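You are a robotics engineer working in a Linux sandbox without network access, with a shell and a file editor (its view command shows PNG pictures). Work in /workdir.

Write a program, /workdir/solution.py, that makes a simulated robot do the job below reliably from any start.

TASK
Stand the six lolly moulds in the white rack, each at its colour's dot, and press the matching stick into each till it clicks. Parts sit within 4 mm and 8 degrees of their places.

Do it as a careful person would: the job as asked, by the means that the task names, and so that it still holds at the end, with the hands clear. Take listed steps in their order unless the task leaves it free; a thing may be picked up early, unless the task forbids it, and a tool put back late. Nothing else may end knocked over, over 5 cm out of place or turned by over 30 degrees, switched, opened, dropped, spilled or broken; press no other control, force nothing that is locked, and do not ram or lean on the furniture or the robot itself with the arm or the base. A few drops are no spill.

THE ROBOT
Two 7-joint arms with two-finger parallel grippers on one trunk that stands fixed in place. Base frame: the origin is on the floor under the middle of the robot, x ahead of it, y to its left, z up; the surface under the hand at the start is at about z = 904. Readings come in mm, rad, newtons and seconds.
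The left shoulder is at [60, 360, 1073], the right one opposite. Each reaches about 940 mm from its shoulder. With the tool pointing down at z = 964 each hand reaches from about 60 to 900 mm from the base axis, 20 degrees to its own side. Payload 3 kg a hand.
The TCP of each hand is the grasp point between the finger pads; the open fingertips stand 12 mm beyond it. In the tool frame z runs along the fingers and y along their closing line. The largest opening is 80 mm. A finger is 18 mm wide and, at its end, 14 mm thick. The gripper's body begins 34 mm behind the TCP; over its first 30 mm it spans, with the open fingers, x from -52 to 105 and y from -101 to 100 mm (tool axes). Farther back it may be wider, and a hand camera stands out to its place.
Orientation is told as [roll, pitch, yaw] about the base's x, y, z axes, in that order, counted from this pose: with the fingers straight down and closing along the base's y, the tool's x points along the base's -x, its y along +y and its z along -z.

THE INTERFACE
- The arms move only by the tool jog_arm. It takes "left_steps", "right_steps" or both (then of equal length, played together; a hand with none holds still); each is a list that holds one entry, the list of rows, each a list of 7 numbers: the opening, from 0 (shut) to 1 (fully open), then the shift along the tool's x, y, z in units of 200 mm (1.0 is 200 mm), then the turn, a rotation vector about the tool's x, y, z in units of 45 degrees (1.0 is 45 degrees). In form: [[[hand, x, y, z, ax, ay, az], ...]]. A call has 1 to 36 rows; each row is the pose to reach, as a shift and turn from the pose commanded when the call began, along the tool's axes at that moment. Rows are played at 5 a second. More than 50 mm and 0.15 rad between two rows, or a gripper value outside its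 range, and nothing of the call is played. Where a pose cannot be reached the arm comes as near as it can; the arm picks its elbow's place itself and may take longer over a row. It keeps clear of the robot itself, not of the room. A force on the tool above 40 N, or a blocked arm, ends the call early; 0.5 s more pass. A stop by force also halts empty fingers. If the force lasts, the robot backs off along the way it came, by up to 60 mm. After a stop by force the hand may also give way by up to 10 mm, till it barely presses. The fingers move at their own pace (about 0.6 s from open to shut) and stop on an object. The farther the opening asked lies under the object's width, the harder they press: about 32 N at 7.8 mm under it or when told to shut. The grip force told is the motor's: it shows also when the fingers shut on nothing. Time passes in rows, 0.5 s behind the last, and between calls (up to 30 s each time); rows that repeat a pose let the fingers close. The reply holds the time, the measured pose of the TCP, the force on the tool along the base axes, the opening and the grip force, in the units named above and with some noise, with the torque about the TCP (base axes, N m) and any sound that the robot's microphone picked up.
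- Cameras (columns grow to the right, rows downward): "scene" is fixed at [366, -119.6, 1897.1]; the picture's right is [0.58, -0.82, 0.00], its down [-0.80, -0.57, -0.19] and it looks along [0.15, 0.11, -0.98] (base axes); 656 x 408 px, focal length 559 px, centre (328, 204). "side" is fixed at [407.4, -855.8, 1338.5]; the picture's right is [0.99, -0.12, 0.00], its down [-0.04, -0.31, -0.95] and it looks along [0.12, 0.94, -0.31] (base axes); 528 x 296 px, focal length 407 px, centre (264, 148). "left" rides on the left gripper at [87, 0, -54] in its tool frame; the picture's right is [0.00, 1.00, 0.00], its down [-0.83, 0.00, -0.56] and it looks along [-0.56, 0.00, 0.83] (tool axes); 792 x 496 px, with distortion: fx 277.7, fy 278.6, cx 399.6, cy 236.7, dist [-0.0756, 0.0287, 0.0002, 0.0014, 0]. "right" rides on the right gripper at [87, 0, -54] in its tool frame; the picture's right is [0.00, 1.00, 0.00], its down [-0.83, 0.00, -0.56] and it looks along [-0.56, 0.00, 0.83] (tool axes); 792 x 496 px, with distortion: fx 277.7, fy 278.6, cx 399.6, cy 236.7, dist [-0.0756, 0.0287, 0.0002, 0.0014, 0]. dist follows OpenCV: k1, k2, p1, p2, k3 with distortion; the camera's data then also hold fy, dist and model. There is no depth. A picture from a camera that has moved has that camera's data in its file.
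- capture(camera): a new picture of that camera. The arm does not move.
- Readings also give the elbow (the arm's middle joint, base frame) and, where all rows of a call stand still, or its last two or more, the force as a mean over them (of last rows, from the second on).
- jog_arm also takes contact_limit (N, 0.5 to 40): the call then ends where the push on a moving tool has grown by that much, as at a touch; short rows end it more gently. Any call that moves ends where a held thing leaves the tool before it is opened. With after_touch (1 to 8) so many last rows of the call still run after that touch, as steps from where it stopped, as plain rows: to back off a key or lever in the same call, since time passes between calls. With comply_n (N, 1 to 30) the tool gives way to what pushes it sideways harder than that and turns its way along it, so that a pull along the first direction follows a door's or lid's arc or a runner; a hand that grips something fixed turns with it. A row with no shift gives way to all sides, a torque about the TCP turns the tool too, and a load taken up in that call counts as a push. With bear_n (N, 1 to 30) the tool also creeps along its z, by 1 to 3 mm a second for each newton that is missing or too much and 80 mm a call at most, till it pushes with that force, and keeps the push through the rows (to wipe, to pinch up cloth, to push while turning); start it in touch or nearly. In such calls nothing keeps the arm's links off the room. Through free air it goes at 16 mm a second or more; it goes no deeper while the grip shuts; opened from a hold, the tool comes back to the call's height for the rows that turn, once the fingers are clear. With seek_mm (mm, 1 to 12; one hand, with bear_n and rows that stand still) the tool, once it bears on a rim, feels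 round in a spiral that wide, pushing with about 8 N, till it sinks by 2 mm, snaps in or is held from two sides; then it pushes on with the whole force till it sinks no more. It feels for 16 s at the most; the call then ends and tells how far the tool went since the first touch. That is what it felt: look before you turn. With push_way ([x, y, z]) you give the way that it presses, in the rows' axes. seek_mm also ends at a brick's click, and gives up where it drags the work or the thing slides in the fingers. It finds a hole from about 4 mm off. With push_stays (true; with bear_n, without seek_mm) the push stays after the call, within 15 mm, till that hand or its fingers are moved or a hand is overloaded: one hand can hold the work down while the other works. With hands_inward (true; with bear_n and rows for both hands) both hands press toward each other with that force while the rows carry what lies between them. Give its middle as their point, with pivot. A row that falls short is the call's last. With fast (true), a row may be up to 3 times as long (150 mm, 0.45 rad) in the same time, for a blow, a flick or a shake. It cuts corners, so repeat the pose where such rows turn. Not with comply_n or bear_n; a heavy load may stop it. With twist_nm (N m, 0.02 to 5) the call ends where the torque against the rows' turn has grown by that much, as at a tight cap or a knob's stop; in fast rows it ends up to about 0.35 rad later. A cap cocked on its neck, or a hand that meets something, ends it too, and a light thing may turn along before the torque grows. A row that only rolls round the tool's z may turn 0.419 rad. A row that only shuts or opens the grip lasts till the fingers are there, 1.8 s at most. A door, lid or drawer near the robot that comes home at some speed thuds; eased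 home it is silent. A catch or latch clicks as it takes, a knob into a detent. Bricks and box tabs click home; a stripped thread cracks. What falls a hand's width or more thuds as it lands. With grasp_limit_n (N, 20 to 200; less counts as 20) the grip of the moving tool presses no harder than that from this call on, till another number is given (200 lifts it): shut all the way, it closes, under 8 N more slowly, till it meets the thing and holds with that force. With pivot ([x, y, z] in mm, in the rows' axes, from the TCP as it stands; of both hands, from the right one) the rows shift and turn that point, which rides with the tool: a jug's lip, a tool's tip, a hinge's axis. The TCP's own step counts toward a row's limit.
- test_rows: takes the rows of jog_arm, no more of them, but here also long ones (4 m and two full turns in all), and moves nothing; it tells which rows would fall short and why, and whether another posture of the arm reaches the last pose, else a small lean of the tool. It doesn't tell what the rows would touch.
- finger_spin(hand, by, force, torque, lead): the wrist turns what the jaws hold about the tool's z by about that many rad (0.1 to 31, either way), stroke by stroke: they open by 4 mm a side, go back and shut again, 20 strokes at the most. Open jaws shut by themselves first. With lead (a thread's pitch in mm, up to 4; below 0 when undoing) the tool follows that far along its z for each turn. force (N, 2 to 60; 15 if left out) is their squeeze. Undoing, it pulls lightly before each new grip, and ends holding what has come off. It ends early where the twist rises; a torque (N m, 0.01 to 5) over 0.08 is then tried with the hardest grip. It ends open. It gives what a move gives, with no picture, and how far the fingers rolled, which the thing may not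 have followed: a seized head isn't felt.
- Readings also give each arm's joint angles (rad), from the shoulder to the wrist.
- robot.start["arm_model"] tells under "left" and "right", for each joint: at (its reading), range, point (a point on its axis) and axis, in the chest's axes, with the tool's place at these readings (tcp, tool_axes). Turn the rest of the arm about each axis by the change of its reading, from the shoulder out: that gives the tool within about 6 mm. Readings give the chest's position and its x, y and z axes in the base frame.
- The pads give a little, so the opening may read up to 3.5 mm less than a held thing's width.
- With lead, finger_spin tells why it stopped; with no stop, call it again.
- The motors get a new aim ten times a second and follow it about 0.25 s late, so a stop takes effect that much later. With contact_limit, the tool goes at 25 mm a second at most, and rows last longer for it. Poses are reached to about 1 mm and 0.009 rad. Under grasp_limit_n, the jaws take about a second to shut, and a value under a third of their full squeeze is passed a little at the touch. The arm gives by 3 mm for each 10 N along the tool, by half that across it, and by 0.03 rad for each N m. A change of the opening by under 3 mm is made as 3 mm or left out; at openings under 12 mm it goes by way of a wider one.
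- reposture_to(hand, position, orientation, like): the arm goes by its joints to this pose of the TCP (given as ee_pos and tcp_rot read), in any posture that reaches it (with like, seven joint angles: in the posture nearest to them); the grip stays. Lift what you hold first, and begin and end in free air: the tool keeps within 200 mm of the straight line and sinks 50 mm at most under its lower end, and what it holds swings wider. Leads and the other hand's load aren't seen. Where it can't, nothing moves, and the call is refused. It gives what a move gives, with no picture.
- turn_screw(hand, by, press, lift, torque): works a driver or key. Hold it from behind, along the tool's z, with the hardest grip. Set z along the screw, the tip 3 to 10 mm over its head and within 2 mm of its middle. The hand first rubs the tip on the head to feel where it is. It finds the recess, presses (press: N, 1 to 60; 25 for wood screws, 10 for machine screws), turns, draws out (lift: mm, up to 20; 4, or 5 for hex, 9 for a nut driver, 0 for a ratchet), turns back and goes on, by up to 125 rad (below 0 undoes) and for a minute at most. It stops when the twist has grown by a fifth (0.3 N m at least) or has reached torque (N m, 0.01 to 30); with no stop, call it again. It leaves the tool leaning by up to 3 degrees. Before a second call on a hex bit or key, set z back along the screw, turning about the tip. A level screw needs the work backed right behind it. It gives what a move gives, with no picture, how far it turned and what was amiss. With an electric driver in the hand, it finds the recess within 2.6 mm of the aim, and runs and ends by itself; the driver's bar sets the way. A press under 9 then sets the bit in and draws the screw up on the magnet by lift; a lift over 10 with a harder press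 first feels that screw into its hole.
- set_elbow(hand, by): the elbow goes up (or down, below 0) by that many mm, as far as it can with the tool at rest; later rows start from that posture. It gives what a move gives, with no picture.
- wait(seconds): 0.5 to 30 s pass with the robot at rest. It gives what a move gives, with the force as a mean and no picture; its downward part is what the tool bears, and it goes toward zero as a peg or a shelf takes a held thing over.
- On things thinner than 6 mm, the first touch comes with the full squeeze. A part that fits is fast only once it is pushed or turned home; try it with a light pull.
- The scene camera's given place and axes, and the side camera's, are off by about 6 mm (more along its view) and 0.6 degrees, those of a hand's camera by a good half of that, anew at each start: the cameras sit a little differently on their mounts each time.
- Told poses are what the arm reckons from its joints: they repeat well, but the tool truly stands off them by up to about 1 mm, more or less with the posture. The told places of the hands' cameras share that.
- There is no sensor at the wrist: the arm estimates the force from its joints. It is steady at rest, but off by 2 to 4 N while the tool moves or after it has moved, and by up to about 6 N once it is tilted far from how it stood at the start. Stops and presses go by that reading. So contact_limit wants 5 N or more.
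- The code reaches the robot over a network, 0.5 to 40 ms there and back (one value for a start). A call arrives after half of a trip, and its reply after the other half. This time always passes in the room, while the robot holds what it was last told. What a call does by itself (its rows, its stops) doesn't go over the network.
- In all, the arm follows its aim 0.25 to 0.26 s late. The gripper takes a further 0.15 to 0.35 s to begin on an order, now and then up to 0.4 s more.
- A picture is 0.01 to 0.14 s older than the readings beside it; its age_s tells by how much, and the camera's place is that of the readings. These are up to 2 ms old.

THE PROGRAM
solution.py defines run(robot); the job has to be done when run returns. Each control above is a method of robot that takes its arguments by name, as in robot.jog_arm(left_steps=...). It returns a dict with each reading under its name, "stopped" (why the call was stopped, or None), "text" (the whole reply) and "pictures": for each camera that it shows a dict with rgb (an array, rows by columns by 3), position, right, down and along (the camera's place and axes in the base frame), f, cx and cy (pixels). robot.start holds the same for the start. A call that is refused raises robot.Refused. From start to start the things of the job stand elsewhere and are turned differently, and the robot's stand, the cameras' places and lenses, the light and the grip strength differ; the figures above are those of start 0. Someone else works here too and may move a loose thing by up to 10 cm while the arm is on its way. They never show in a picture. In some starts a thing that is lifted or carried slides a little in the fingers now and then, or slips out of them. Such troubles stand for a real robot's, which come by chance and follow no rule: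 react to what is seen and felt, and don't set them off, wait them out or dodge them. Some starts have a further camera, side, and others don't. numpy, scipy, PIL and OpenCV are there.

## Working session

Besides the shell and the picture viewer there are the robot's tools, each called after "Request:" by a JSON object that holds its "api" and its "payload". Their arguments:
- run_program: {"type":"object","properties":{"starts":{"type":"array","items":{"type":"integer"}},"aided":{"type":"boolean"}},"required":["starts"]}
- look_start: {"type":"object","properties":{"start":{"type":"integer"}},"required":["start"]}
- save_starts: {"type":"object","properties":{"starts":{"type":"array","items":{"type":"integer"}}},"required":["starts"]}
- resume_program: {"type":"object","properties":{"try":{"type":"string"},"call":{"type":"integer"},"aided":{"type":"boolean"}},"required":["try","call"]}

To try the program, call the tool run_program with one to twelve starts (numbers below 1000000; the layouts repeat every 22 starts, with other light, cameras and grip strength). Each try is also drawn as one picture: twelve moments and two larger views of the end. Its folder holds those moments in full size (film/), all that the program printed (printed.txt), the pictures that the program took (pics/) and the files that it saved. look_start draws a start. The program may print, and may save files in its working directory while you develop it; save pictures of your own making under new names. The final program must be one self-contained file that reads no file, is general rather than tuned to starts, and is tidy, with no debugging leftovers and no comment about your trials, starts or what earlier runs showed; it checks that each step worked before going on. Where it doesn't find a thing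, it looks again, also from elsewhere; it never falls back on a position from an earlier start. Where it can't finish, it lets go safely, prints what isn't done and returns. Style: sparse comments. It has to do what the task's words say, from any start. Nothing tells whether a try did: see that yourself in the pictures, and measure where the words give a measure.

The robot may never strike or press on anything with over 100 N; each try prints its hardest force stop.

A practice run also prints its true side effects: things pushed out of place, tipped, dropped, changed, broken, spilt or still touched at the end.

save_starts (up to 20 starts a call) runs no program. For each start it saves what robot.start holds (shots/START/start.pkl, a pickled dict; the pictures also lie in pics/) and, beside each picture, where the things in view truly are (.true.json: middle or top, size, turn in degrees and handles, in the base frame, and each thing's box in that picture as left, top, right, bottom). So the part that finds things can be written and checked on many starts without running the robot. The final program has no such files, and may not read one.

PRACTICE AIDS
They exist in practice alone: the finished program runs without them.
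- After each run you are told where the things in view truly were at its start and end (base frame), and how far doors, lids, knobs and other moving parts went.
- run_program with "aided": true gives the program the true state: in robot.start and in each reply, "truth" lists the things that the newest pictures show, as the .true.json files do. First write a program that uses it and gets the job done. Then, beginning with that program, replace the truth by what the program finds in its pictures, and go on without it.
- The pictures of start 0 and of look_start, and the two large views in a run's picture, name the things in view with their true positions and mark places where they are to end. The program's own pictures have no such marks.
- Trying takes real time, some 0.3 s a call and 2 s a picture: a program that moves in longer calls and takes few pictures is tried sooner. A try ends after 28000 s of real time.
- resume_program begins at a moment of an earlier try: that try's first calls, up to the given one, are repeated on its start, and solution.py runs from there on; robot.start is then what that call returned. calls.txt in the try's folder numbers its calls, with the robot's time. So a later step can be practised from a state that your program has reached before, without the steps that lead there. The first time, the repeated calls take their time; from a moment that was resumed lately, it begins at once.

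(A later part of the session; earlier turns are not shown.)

Request:
{"api": "run_program", "payload": {"starts": [2051,2073,2027,2028,2030,2031,2032], "aided": false}}

```text
start 2051: the program ran to its end; ended at 916 s after 350 calls; force stops 0; side effects: none; picture: runs/038_start2051/film.png
truly, at the start (base frame, mm): red lolly mould middle [813.0, -172.0, 954.0], turned -90.0 degrees; orange lolly mould middle [841.0, -387.0, 922.0], turned -86.0 degrees; yellow lolly mould middle [878.0, 78.0, 914.0], turned 150.0 degrees; green lolly mould middle [813.0, -226.0, 954.0], turned -90.0 degrees; blue lolly mould middle [813.0, -118.0, 954.0], turned -90.0 degrees; purple lolly mould middle [907.0, -60.0, 922.0], turned 177.0 degrees; red lolly stick middle [632.0, -233.0, 929.0], turned 179.0 degrees; orange lolly stick middle [517.0, 72.0, 919.0], turned 128.0 degrees; yellow lolly stick middle [584.0, -280.0, 965.0], turned -90.0 degrees; green lolly stick middle [584.0, -64.0, 965.0], turned -90.0 degrees; blue lolly stick middle [584.0, -172.0, 965.0], turned -90.0 degrees; purple lolly stick middle [584.0, -118.0, 965.0], turned -90.0 degrees; kitchen scale tare button middle [569.0, -526.0, 923.0], slid to -0.0 (shut 0.0, open 2.0); toaster lever middle [711.0, 180.0, 1030.0], slid to -0.0 (shut 0.0, open 76.0); toaster browning dial middle [602.0, 150.0, 942.0], turned to 100.0 degrees (shut 0.0, open 250.0); kitchen scale middle [660.0, -480.0, 913.0], turned -96.0 degrees
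truly, at the end (base frame, mm): red lolly mould middle [703.0, -13.0, 961.0], turned -90.0 degrees; orange lolly mould middle [703.0, -66.0, 961.0], turned 90.0 degrees; yellow lolly mould middle [703.0, -121.0, 961.0], turned 90.0 degrees; green lolly mould middle [704.0, -175.0, 961.0], turned 90.0 degrees; blue lolly mould middle [703.0, -229.0, 961.0], turned 90.0 degrees; purple lolly mould middle [704.0, -282.0, 961.0], turned -89.0 degrees; red lolly stick middle [703.0, -14.0, 998.0], turned 90.0 degrees; orange lolly stick middle [703.0, -66.0, 998.0], turned 90.0 degrees; yellow lolly stick middle [703.0, -121.0, 998.0], turned -90.0 degrees; green lolly stick middle [704.0, -175.0, 998.0], turned -90.0 degrees; blue lolly stick middle [703.0, -229.0, 998.0], turned -90.0 degrees; purple lolly stick middle [704.0, -282.0, 998.0], turned -89.0 degrees; kitchen scale tare button middle [569.0, -526.0, 923.0], slid to -0.0 (shut 0.0, open 2.0); kettle switch middle [623.0, 403.0, 942.0], turned to 0.0 degrees (shut 0.0, open 14.0); kettle lid middle [721.0, 455.0, 1119.0], turned to -0.0 degrees (shut 0.0, open 82.0); mug middle [605.0, -650.0, 951.0], turned -110.0 degrees
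truly, parts that move: kitchen scale tare button slides from 0 (shut) to 2 (open) mm: -0 at the start, -0 to -0 on the way, -0 at the end; toaster lever slides from 0 (shut) to 76 (open) mm: -0 at the start, -0 to -0 on the way, -0 at the end; toaster browning dial turns from 0 (shut) to 250 (open) degrees: 100 at the start, 100 to 100 on the way, 100 at the end; toaster cancel button slides from 0 (shut) to 2 (open) mm: -0 at the start, -0 to -0 on the way, -0 at the end; kettle switch turns from 0 (shut) to 14 (open) degrees: 0 at the start, 0 to 0 on the way, 0 at the end; kettle lid turns from 0 (shut) to 82 (open) degrees: -0 at the start, -0 to -0 on the way, -0 at the end; dial turns from 0 (shut) to 355 (open) degrees: 0 at the start, 0 to 0 on the way, 0 at the end
Looking again, since the right hand has lost its load.
All six moulds stand in the rack with their sticks in.

start 2073: the program ran to its end; ended at 829 s after 329 calls; force stops 0; side effects: none; picture: runs/038_start2073/film.png
truly, at the start (base frame, mm): red lolly mould middle [813.0, -172.0, 954.0], turned -90.0 degrees; orange lolly mould middle [841.0, -387.0, 922.0], turned -86.0 degrees; yellow lolly mould middle [878.0, 77.0, 914.0], turned 150.0 degrees; green lolly mould middle [813.0, -226.0, 954.0], turned -90.0 degrees; blue lolly mould middle [813.0, -118.0, 954.0], turned -90.0 degrees; purple lolly mould middle [907.0, -60.0, 922.0], turned 177.0 degrees; red lolly stick middle [632.0, -233.0, 929.0], turned 179.0 degrees; orange lolly stick middle [517.0, 72.0, 919.0], turned 128.0 degrees; yellow lolly stick middle [584.0, -280.0, 965.0], turned -90.0 degrees; green lolly stick middle [584.0, -64.0, 965.0], turned -90.0 degrees; blue lolly stick middle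 [584.0, -172.0, 965.0], turned -90.0 degrees; purple lolly stick middle [584.0, -118.0, 965.0], turned -90.0 degrees; toaster lever middle [711.0, 180.0, 1030.0], slid to -0.0 (shut 0.0, open 76.0); toaster browning dial middle [602.0, 150.0, 942.0], turned to 100.0 degrees (shut 0.0, open 250.0); toaster middle [742.0, 180.0, 999.0], turned -90.0 degrees; toaster cancel button middle [605.0, 210.0, 942.0], slid to -0.0 (shut 0.0, open 2.0)
truly, at the end (base frame, mm): red lolly mould middle [703.0, -12.0, 961.0], turned -90.0 degrees; orange lolly mould middle [704.0, -66.0, 961.0], turned -90.0 degrees; yellow lolly mould middle [703.0, -121.0, 961.0], turned -90.0 degrees; green lolly mould middle [704.0, -175.0, 961.0], turned 91.0 degrees; blue lolly mould middle [703.0, -228.0, 961.0], turned 90.0 degrees; purple lolly mould middle [703.0, -283.0, 961.0], turned -90.0 degrees; red lolly stick middle [703.0, -13.0, 998.0], turned 90.0 degrees; orange lolly stick middle [704.0, -66.0, 998.0], turned 90.0 degrees; yellow lolly stick middle [703.0, -122.0, 998.0], turned -90.0 degrees; green lolly stick middle [704.0, -175.0, 998.0], turned -89.0 degrees; blue lolly stick middle [703.0, -228.0, 998.0], turned -90.0 degrees; purple lolly stick middle [703.0, -283.0, 998.0], turned -89.0 degrees; kitchen scale tare button middle [569.0, -526.0, 923.0], slid to -0.0 (shut 0.0, open 2.0); kettle switch middle [624.0, 402.0, 942.0], turned to 0.0 degrees (shut 0.0, open 14.0); kettle lid middle [721.0, 454.0, 1119.0], turned to -0.0 degrees (shut 0.0, open 82.0); mug middle [605.0, -650.0, 951.0], turned -110.0 degrees
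truly, parts that move: toaster lever slides from 0 (shut) to 76 (open) mm: -0 at the start, -0 to -0 on the way, -0 at the end; toaster browning dial turns from 0 (shut) to 250 (open) degrees: 100 at the start, 100 to 100 on the way, 100 at the end; toaster cancel button slides from 0 (shut) to 2 (open) mm: -0 at the start, -0 to -0 on the way, -0 at the end; kitchen scale tare button slides from 0 (shut) to 2 (open) mm: -0 at the start, -0 to -0 on the way, -0 at the end; kettle switch turns from 0 (shut) to 14 (open) degrees: 0 at the start, 0 to 0 on the way, 0 at the end; kettle lid turns from 0 (shut) to 82 (open) degrees: -0 at the start, -0 to -0 on the way, -0 at the end; dial turns from 0 (shut) to 355 (open) degrees: 0 at the start, 0 to 0 on the way, 0 at the end
All six moulds stand in the rack with their sticks in.

start 2027: the program ran to its end; ended at 464 s after 229 calls; force stops 0; side effects: none; picture: runs/038_start2027/film.png
truly, at the start (base frame, mm): red lolly mould middle [763.0, -22.0, 954.0], turned -90.0 degrees; orange lolly mould middle [711.0, -207.0, 944.0], turned -10.0 degrees; yellow lolly mould middle [763.0, 140.0, 954.0], turned -90.0 degrees; green lolly mould middle [763.0, -76.0, 954.0], turned -90.0 degrees; blue lolly mould middle [763.0, 32.0, 954.0], turned -90.0 degrees; purple lolly mould middle [763.0, 86.0, 954.0], turned -90.0 degrees; red lolly stick middle [534.0, -76.0, 965.0], turned -90.0 degrees; orange lolly stick middle [409.0, 269.0, 919.0], turned 132.0 degrees; yellow lolly stick middle [534.0, -130.0, 965.0], turned -90.0 degrees; green lolly stick middle [534.0, 86.0, 965.0], turned -90.0 degrees; blue lolly stick middle [534.0, -22.0, 965.0], turned -90.0 degrees; purple lolly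 stick middle [534.0, 32.0, 965.0], turned -90.0 degrees; toaster lever middle [661.0, 330.0, 1030.0], slid to -0.0 (shut 0.0, open 76.0); toaster browning dial middle [552.0, 300.0, 942.0], turned to 100.0 degrees (shut 0.0, open 250.0); toaster middle [692.0, 330.0, 999.0], turned -90.0 degrees; toaster cancel button middle [555.0, 360.0, 942.0], slid to -0.0 (shut 0.0, open 2.0)
truly, at the end (base frame, mm): red lolly mould middle [654.0, 141.0, 961.0], turned 90.0 degrees; orange lolly mould middle [655.0, 86.0, 961.0], turned -90.0 degrees; yellow lolly mould middle [655.0, 32.0, 961.0], turned -90.0 degrees; green lolly mould middle [655.0, -20.0, 961.0], turned 90.0 degrees; blue lolly mould middle [654.0, -75.0, 961.0], turned -90.0 degrees; purple lolly mould middle [655.0, -128.0, 961.0], turned -90.0 degrees; red lolly stick middle [654.0, 141.0, 998.0], turned -90.0 degrees; orange lolly stick middle [655.0, 87.0, 998.0], turned -91.0 degrees; yellow lolly stick middle [655.0, 31.0, 998.0], turned -91.0 degrees; green lolly stick middle [654.0, -20.0, 998.0], turned -90.0 degrees; blue lolly stick middle [654.0, -74.0, 998.0], turned -90.0 degrees; purple lolly stick middle [655.0, -128.0, 998.0], turned -90.0 degrees; kitchen scale tare button middle [519.0, -376.0, 923.0], slid to -0.0 (shut 0.0, open 2.0); mug middle [555.0, -500.0, 951.0], turned -110.0 degrees; toaster cancel button middle [555.0, 360.0, 942.0], slid to -0.0 (shut 0.0, open 2.0); toaster browning dial middle [552.0, 300.0, 942.0], turned to 100.0 degrees (shut 0.0, open 250.0)
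truly, parts that move: toaster lever slides from 0 (shut) to 76 (open) mm: -0 at the start, -0 to -0 on the way, -0 at the end; toaster browning dial turns from 0 (shut) to 250 (open) degrees: 100 at the start, 100 to 100 on the way, 100 at the end; toaster cancel button slides from 0 (shut) to 2 (open) mm: -0 at the start, -0 to -0 on the way, -0 at the end; dial turns from 0 (shut) to 355 (open) degrees: 0 at the start, 0 to 0 on the way, 0 at the end; kitchen scale tare button slides from 0 (shut) to 2 (open) mm: -0 at the start, -0 to -0 on the way, -0 at the end; kettle switch turns from 0 (shut) to 14 (open) degrees: 0 at the start, 0 to 0 on the way, 0 at the end
All six moulds stand in the rack with their sticks in.

start 2028: the program ran to its end; ended at 639 s after 272 calls; force stops 0; side effects: none; picture: runs/038_start2028/film.png
truly, at the start (base frame, mm): red lolly mould middle [763.0, -22.0, 954.0], turned -90.0 degrees; orange lolly mould middle [742.0, -247.0, 914.0], turned -155.0 degrees; yellow lolly mould middle [872.0, 147.0, 914.0], turned 108.0 degrees; green lolly mould middle [763.0, -76.0, 954.0], turned -90.0 degrees; blue lolly mould middle [718.0, 26.0, 954.0], turned 76.0 degrees; purple lolly mould middle [726.0, 85.0, 954.0], turned -113.0 degrees; red lolly stick middle [583.0, -91.0, 929.0], turned -15.0 degrees; orange lolly stick middle [391.0, 213.0, 919.0], turned 114.0 degrees; yellow lolly stick middle [495.0, -183.0, 951.0], turned 22.0 degrees; green lolly stick middle [534.0, 86.0, 965.0], turned -90.0 degrees; blue lolly stick middle [534.0, -22.0, 965.0], turned -90.0 degrees; purple lolly stick middle [534.0, 32.0, 965.0], turned -90.0 degrees; toaster lever middle [661.0, 330.0, 1030.0],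 slid to -0.0 (shut 0.0, open 76.0); toaster middle [692.0, 330.0, 999.0], turned -90.0 degrees; toaster browning dial middle [552.0, 300.0, 942.0], turned to 100.0 degrees (shut 0.0, open 250.0); kitchen scale tare button middle [519.0, -376.0, 923.0], slid to -0.0 (shut 0.0, open 2.0)
truly, at the end (base frame, mm): red lolly mould middle [654.0, 139.0, 961.0], turned 90.0 degrees; orange lolly mould middle [654.0, 86.0, 961.0], turned -90.0 degrees; yellow lolly mould middle [655.0, 31.0, 961.0], turned 90.0 degrees; green lolly mould middle [654.0, -22.0, 961.0], turned 90.0 degrees; blue lolly mould middle [656.0, -75.0, 961.0], turned 90.0 degrees; purple lolly mould middle [655.0, -130.0, 961.0], turned -90.0 degrees; red lolly stick middle [653.0, 140.0, 998.0], turned 90.0 degrees; orange lolly stick middle [654.0, 86.0, 998.0], turned -90.0 degrees; yellow lolly stick middle [655.0, 31.0, 999.0], turned -91.0 degrees; green lolly stick middle [654.0, -22.0, 998.0], turned -90.0 degrees; blue lolly stick middle [656.0, -76.0, 998.0], turned -90.0 degrees; purple lolly stick middle [655.0, -130.0, 998.0], turned -90.0 degrees; kitchen scale tare button middle [519.0, -376.0, 923.0], slid to -0.0 (shut 0.0, open 2.0); mug middle [555.0, -500.0, 951.0], turned -110.0 degrees; toaster cancel button middle [555.0, 360.0, 942.0], slid to -0.0 (shut 0.0, open 2.0); toaster browning dial middle [552.0, 300.0, 942.0], turned to 100.0 degrees (shut 0.0, open 250.0)
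truly, parts that move: toaster lever slides from 0 (shut) to 76 (open) mm: -0 at the start, -0 to -0 on the way, -0 at the end; toaster browning dial turns from 0 (shut) to 250 (open) degrees: 100 at the start, 100 to 100 on the way, 100 at the end; kitchen scale tare button slides from 0 (shut) to 2 (open) mm: -0 at the start, -0 to -0 on the way, -0 at the end; dial turns from 0 (shut) to 355 (open) degrees: 0 at the start, 0 to 0 on the way, 0 at the end; toaster cancel button slides from 0 (shut) to 2 (open) mm: -0 at the start, -0 to -0 on the way, -0 at the end; kettle switch turns from 0 (shut) to 14 (open) degrees: 0 at the start, 0 to 0 on the way, 0 at the end
All six moulds stand in the rack with their sticks in.

start 2030: the program ran to its end; ended at 518 s after 243 calls; force stops 0; side effects: none; picture: runs/038_start2030/film.png
truly, at the start (base frame, mm): red lolly mould middle [713.0, -122.0, 954.0], turned -90.0 degrees; orange lolly mould middle [718.0, -313.0, 944.0], turned 178.0 degrees; yellow lolly mould middle [713.0, 40.0, 954.0], turned -90.0 degrees; green lolly mould middle [713.0, -176.0, 954.0], turned -90.0 degrees; blue lolly mould middle [713.0, -68.0, 954.0], turned -90.0 degrees; purple lolly mould middle [713.0, -14.0, 954.0], turned -90.0 degrees; red lolly stick middle [484.0, -176.0, 965.0], turned -90.0 degrees; orange lolly stick middle [530.0, 28.0, 929.0], turned -151.0 degrees; yellow lolly stick middle [421.0, -323.0, 919.0], turned -26.0 degrees; green lolly stick middle [529.0, -39.0, 929.0], turned -167.0 degrees; blue lolly stick middle [484.0, -122.0, 965.0], turned -90.0 degrees; purple lolly stick middle [484.0, -68.0, 965.0], turned -90.0 degrees; toaster lever middle [611.0, 230.0, 1030.0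], slid to -0.0 (shut 0.0, open 76.0); toaster browning dial middle [502.0, 200.0, 942.0], turned to 100.0 degrees (shut 0.0, open 250.0); toaster cancel button middle [505.0, 260.0, 942.0], slid to -0.0 (shut 0.0, open 2.0); toaster middle [642.0, 230.0, 999.0], turned -90.0 degrees
truly, at the end (base frame, mm): red lolly mould middle [605.0, 39.0, 961.0], turned -90.0 degrees; orange lolly mould middle [605.0, -15.0, 961.0], turned -90.0 degrees; yellow lolly mould middle [605.0, -69.0, 961.0], turned -90.0 degrees; green lolly mould middle [604.0, -123.0, 961.0], turned 90.0 degrees; blue lolly mould middle [605.0, -177.0, 961.0], turned -90.0 degrees; purple lolly mould middle [605.0, -230.0, 961.0], turned -90.0 degrees; red lolly stick middle [605.0, 40.0, 999.0], turned -90.0 degrees; orange lolly stick middle [605.0, -14.0, 998.0], turned 90.0 degrees; yellow lolly stick middle [605.0, -68.0, 998.0], turned 91.0 degrees; green lolly stick middle [604.0, -123.0, 998.0], turned 90.0 degrees; blue lolly stick middle [605.0, -176.0, 998.0], turned -90.0 degrees; purple lolly stick middle [605.0, -231.0, 998.0], turned -90.0 degrees; kitchen scale tare button middle [469.0, -476.0, 923.0], slid to -0.0 (shut 0.0, open 2.0); kettle switch middle [523.0, 453.0, 942.0], turned to 0.0 degrees (shut 0.0, open 14.0); mug middle [505.0, -600.0, 951.0], turned -110.0 degrees; toaster cancel button middle [505.0, 260.0, 942.0], slid to -0.0 (shut 0.0, open 2.0)
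truly, parts that move: toaster lever slides from 0 (shut) to 76 (open) mm: -0 at the start, -0 to -0 on the way, -0 at the end; toaster browning dial turns from 0 (shut) to 250 (open) degrees: 100 at the start, 100 to 100 on the way, 100 at the end; toaster cancel button slides from 0 (shut) to 2 (open) mm: -0 at the start, -0 to -0 on the way, -0 at the end; dial turns from 0 (shut) to 355 (open) degrees: 0 at the start, 0 to 0 on the way, 0 at the end; kitchen scale tare button slides from 0 (shut) to 2 (open) mm: -0 at the start, -0 to -0 on the way, -0 at the end; kettle switch turns from 0 (shut) to 14 (open) degrees: 0 at the start, 0 to 0 on the way, 0 at the end
All six moulds stand in the rack with their sticks in.

start 2031: the program ran to its end; ended at 668 s after 280 calls; force stops 0; side effects: none; picture: runs/038_start2031/film.png
truly, at the start (base frame, mm): red lolly mould middle [763.0, -122.0, 954.0], turned -90.0 degrees; orange lolly mould middle [763.0, -230.0, 954.0], turned -90.0 degrees; yellow lolly mould middle [727.0, 111.0, 948.0], turned -50.0 degrees; green lolly mould middle [763.0, -176.0, 954.0], turned -90.0 degrees; blue lolly mould middle [763.0, -68.0, 954.0], turned -90.0 degrees; purple lolly mould middle [763.0, -14.0, 954.0], turned -90.0 degrees; red lolly stick middle [353.0, -188.0, 919.0], turned -92.0 degrees; orange lolly stick middle [575.0, 69.0, 929.0], turned -6.0 degrees; yellow lolly stick middle [563.0, -297.0, 919.0], turned -37.0 degrees; green lolly stick middle [581.0, -17.0, 929.0], turned -8.0 degrees; blue lolly stick middle [534.0, -122.0, 965.0], turned -90.0 degrees; purple lolly stick middle [534.0, -68.0, 965.0], turned -90.0 degrees; toaster lever middle [661.0, 230.0, 1030.0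], slid to -0.0 (shut 0.0, open 76.0); toaster browning dial middle [552.0, 200.0, 942.0], turned to 100.0 degrees (shut 0.0, open 250.0); kitchen scale middle [610.0, -430.0, 913.0], turned -96.0 degrees; toaster cancel button middle [555.0, 260.0, 942.0], slid to -0.0 (shut 0.0, open 2.0)
truly, at the end (base frame, mm): red lolly mould middle [653.0, 39.0, 961.0], turned -90.0 degrees; orange lolly mould middle [654.0, -15.0, 961.0], turned -90.0 degrees; yellow lolly mould middle [653.0, -69.0, 961.0], turned -90.0 degrees; green lolly mould middle [653.0, -123.0, 961.0], turned -90.0 degrees; blue lolly mould middle [652.0, -177.0, 961.0], turned -90.0 degrees; purple lolly mould middle [652.0, -230.0, 961.0], turned -90.0 degrees; red lolly stick middle [653.0, 39.0, 998.0], turned -90.0 degrees; orange lolly stick middle [654.0, -16.0, 998.0], turned 90.0 degrees; yellow lolly stick middle [653.0, -69.0, 998.0], turned 90.0 degrees; green lolly stick middle [653.0, -123.0, 998.0], turned 90.0 degrees; blue lolly stick middle [652.0, -178.0, 998.0], turned -90.0 degrees; purple lolly stick middle [652.0, -231.0, 998.0], turned -90.0 degrees; kitchen scale tare button middle [519.0, -476.0, 923.0], slid to -0.0 (shut 0.0, open 2.0); kettle switch middle [574.0, 452.0, 942.0], turned to 0.0 degrees (shut 0.0, open 14.0); kettle lid middle [671.0, 504.0, 1119.0], turned to -0.0 degrees (shut 0.0, open 82.0); mug middle [555.0, -600.0, 951.0], turned -110.0 degrees
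truly, parts that move: toaster lever slides from 0 (shut) to 76 (open) mm: -0 at the start, -0 to -0 on the way, -0 at the end; toaster browning dial turns from 0 (shut) to 250 (open) degrees: 100 at the start, 100 to 100 on the way, 100 at the end; toaster cancel button slides from 0 (shut) to 2 (open) mm: -0 at the start, -0 to -0 on the way, -0 at the end; kitchen scale tare button slides from 0 (shut) to 2 (open) mm: -0 at the start, -0 to -0 on the way, -0 at the end; kettle switch turns from 0 (shut) to 14 (open) degrees: 0 at the start, 0 to 0 on the way, 0 at the end; kettle lid turns from 0 (shut) to 82 (open) degrees: -0 at the start, -0 to -0 on the way, -0 at the end; dial turns from 0 (shut) to 355 (open) degrees: 0 at the start, 0 to 0 on the way, 0 at the end
All six moulds stand in the rack with their sticks in.

start 2032: the program ran to its end; ended at 413 s after 220 calls; force stops 0; side effects: none; picture: runs/038_start2032/film.png
truly, at the start (base frame, mm): red lolly mould middle [671.0, -116.0, 954.0], turned 85.0 degrees; orange lolly mould middle [679.0, -230.0, 954.0], turned -105.0 degrees; yellow lolly mould middle [668.0, 42.0, 954.0], turned -92.0 degrees; green lolly mould middle [713.0, -176.0, 954.0], turned -90.0 degrees; blue lolly mould middle [713.0, -68.0, 954.0], turned -90.0 degrees; purple lolly mould middle [713.0, -14.0, 954.0], turned -90.0 degrees; red lolly stick middle [484.0, -176.0, 965.0], turned -90.0 degrees; orange lolly stick middle [510.0, 108.0, 919.0], turned -150.0 degrees; yellow lolly stick middle [441.0, -262.0, 951.0], turned -178.0 degrees; green lolly stick middle [484.0, -14.0, 965.0], turned -90.0 degrees; blue lolly stick middle [484.0, -122.0, 965.0], turned -90.0 degrees; purple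 lolly stick middle [484.0, -68.0, 965.0], turned -90.0 degrees; toaster lever middle [611.0, 230.0, 1030.0], slid to -0.0 (shut 0.0, open 76.0); toaster middle [642.0, 230.0, 999.0], turned -90.0 degrees; kitchen scale tare button middle [469.0, -476.0, 923.0], slid to -0.0 (shut 0.0, open 2.0); kitchen scale middle [560.0, -430.0, 913.0], turned -96.0 degrees
truly, at the end (base frame, mm): red lolly mould middle [604.0, 39.0, 961.0], turned 90.0 degrees; orange lolly mould middle [604.0, -16.0, 961.0], turned -90.0 degrees; yellow lolly mould middle [604.0, -69.0, 961.0], turned -90.0 degrees; green lolly mould middle [604.0, -122.0, 961.0], turned 91.0 degrees; blue lolly mould middle [604.0, -177.0, 961.0], turned -89.0 degrees; purple lolly mould middle [604.0, -231.0, 961.0], turned -90.0 degrees; red lolly stick middle [604.0, 39.0, 998.0], turned -90.0 degrees; orange lolly stick middle [604.0, -16.0, 998.0], turned 90.0 degrees; yellow lolly stick middle [604.0, -69.0, 998.0], turned 89.0 degrees; green lolly stick middle [604.0, -121.0, 998.0], turned -89.0 degrees; blue lolly stick middle [604.0, -176.0, 998.0], turned -89.0 degrees; purple lolly stick middle [604.0, -231.0, 998.0], turned -90.0 degrees; kitchen scale tare button middle [469.0, -476.0, 923.0], slid to -0.0 (shut 0.0, open 2.0); kettle lid middle [621.0, 505.0, 1119.0], turned to -0.0 degrees (shut 0.0, open 82.0); kettle switch middle [523.0, 453.0, 942.0], turned to 0.0 degrees (shut 0.0, open 14.0); mug middle [505.0, -600.0, 951.0], turned -110.0 degrees
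truly, parts that move: toaster lever slides from 0 (shut) to 76 (open) mm: -0 at the start, -0 to -0 on the way, -0 at the end; kitchen scale tare button slides from 0 (shut) to 2 (open) mm: -0 at the start, -0 to -0 on the way, -0 at the end; dial turns from 0 (shut) to 355 (open) degrees: 0 at the start, 0 to 0 on the way, 0 at the end; toaster browning dial turns from 0 (shut) to 250 (open) degrees: 100 at the start, 100 to 100 on the way, 100 at the end; kettle lid turns from 0 (shut) to 82 (open) degrees: -0 at the start, -0 to -0 on the way, -0 at the end; kettle switch turns from 0 (shut) to 14 (open) degrees: 0 at the start, 0 to 0 on the way, 0 at the end; toaster cancel button slides from 0 (shut) to 2 (open) mm: -0 at the start, -0 to -0 on the way, -0 at the end
All six moulds stand in the rack with their sticks in.
```

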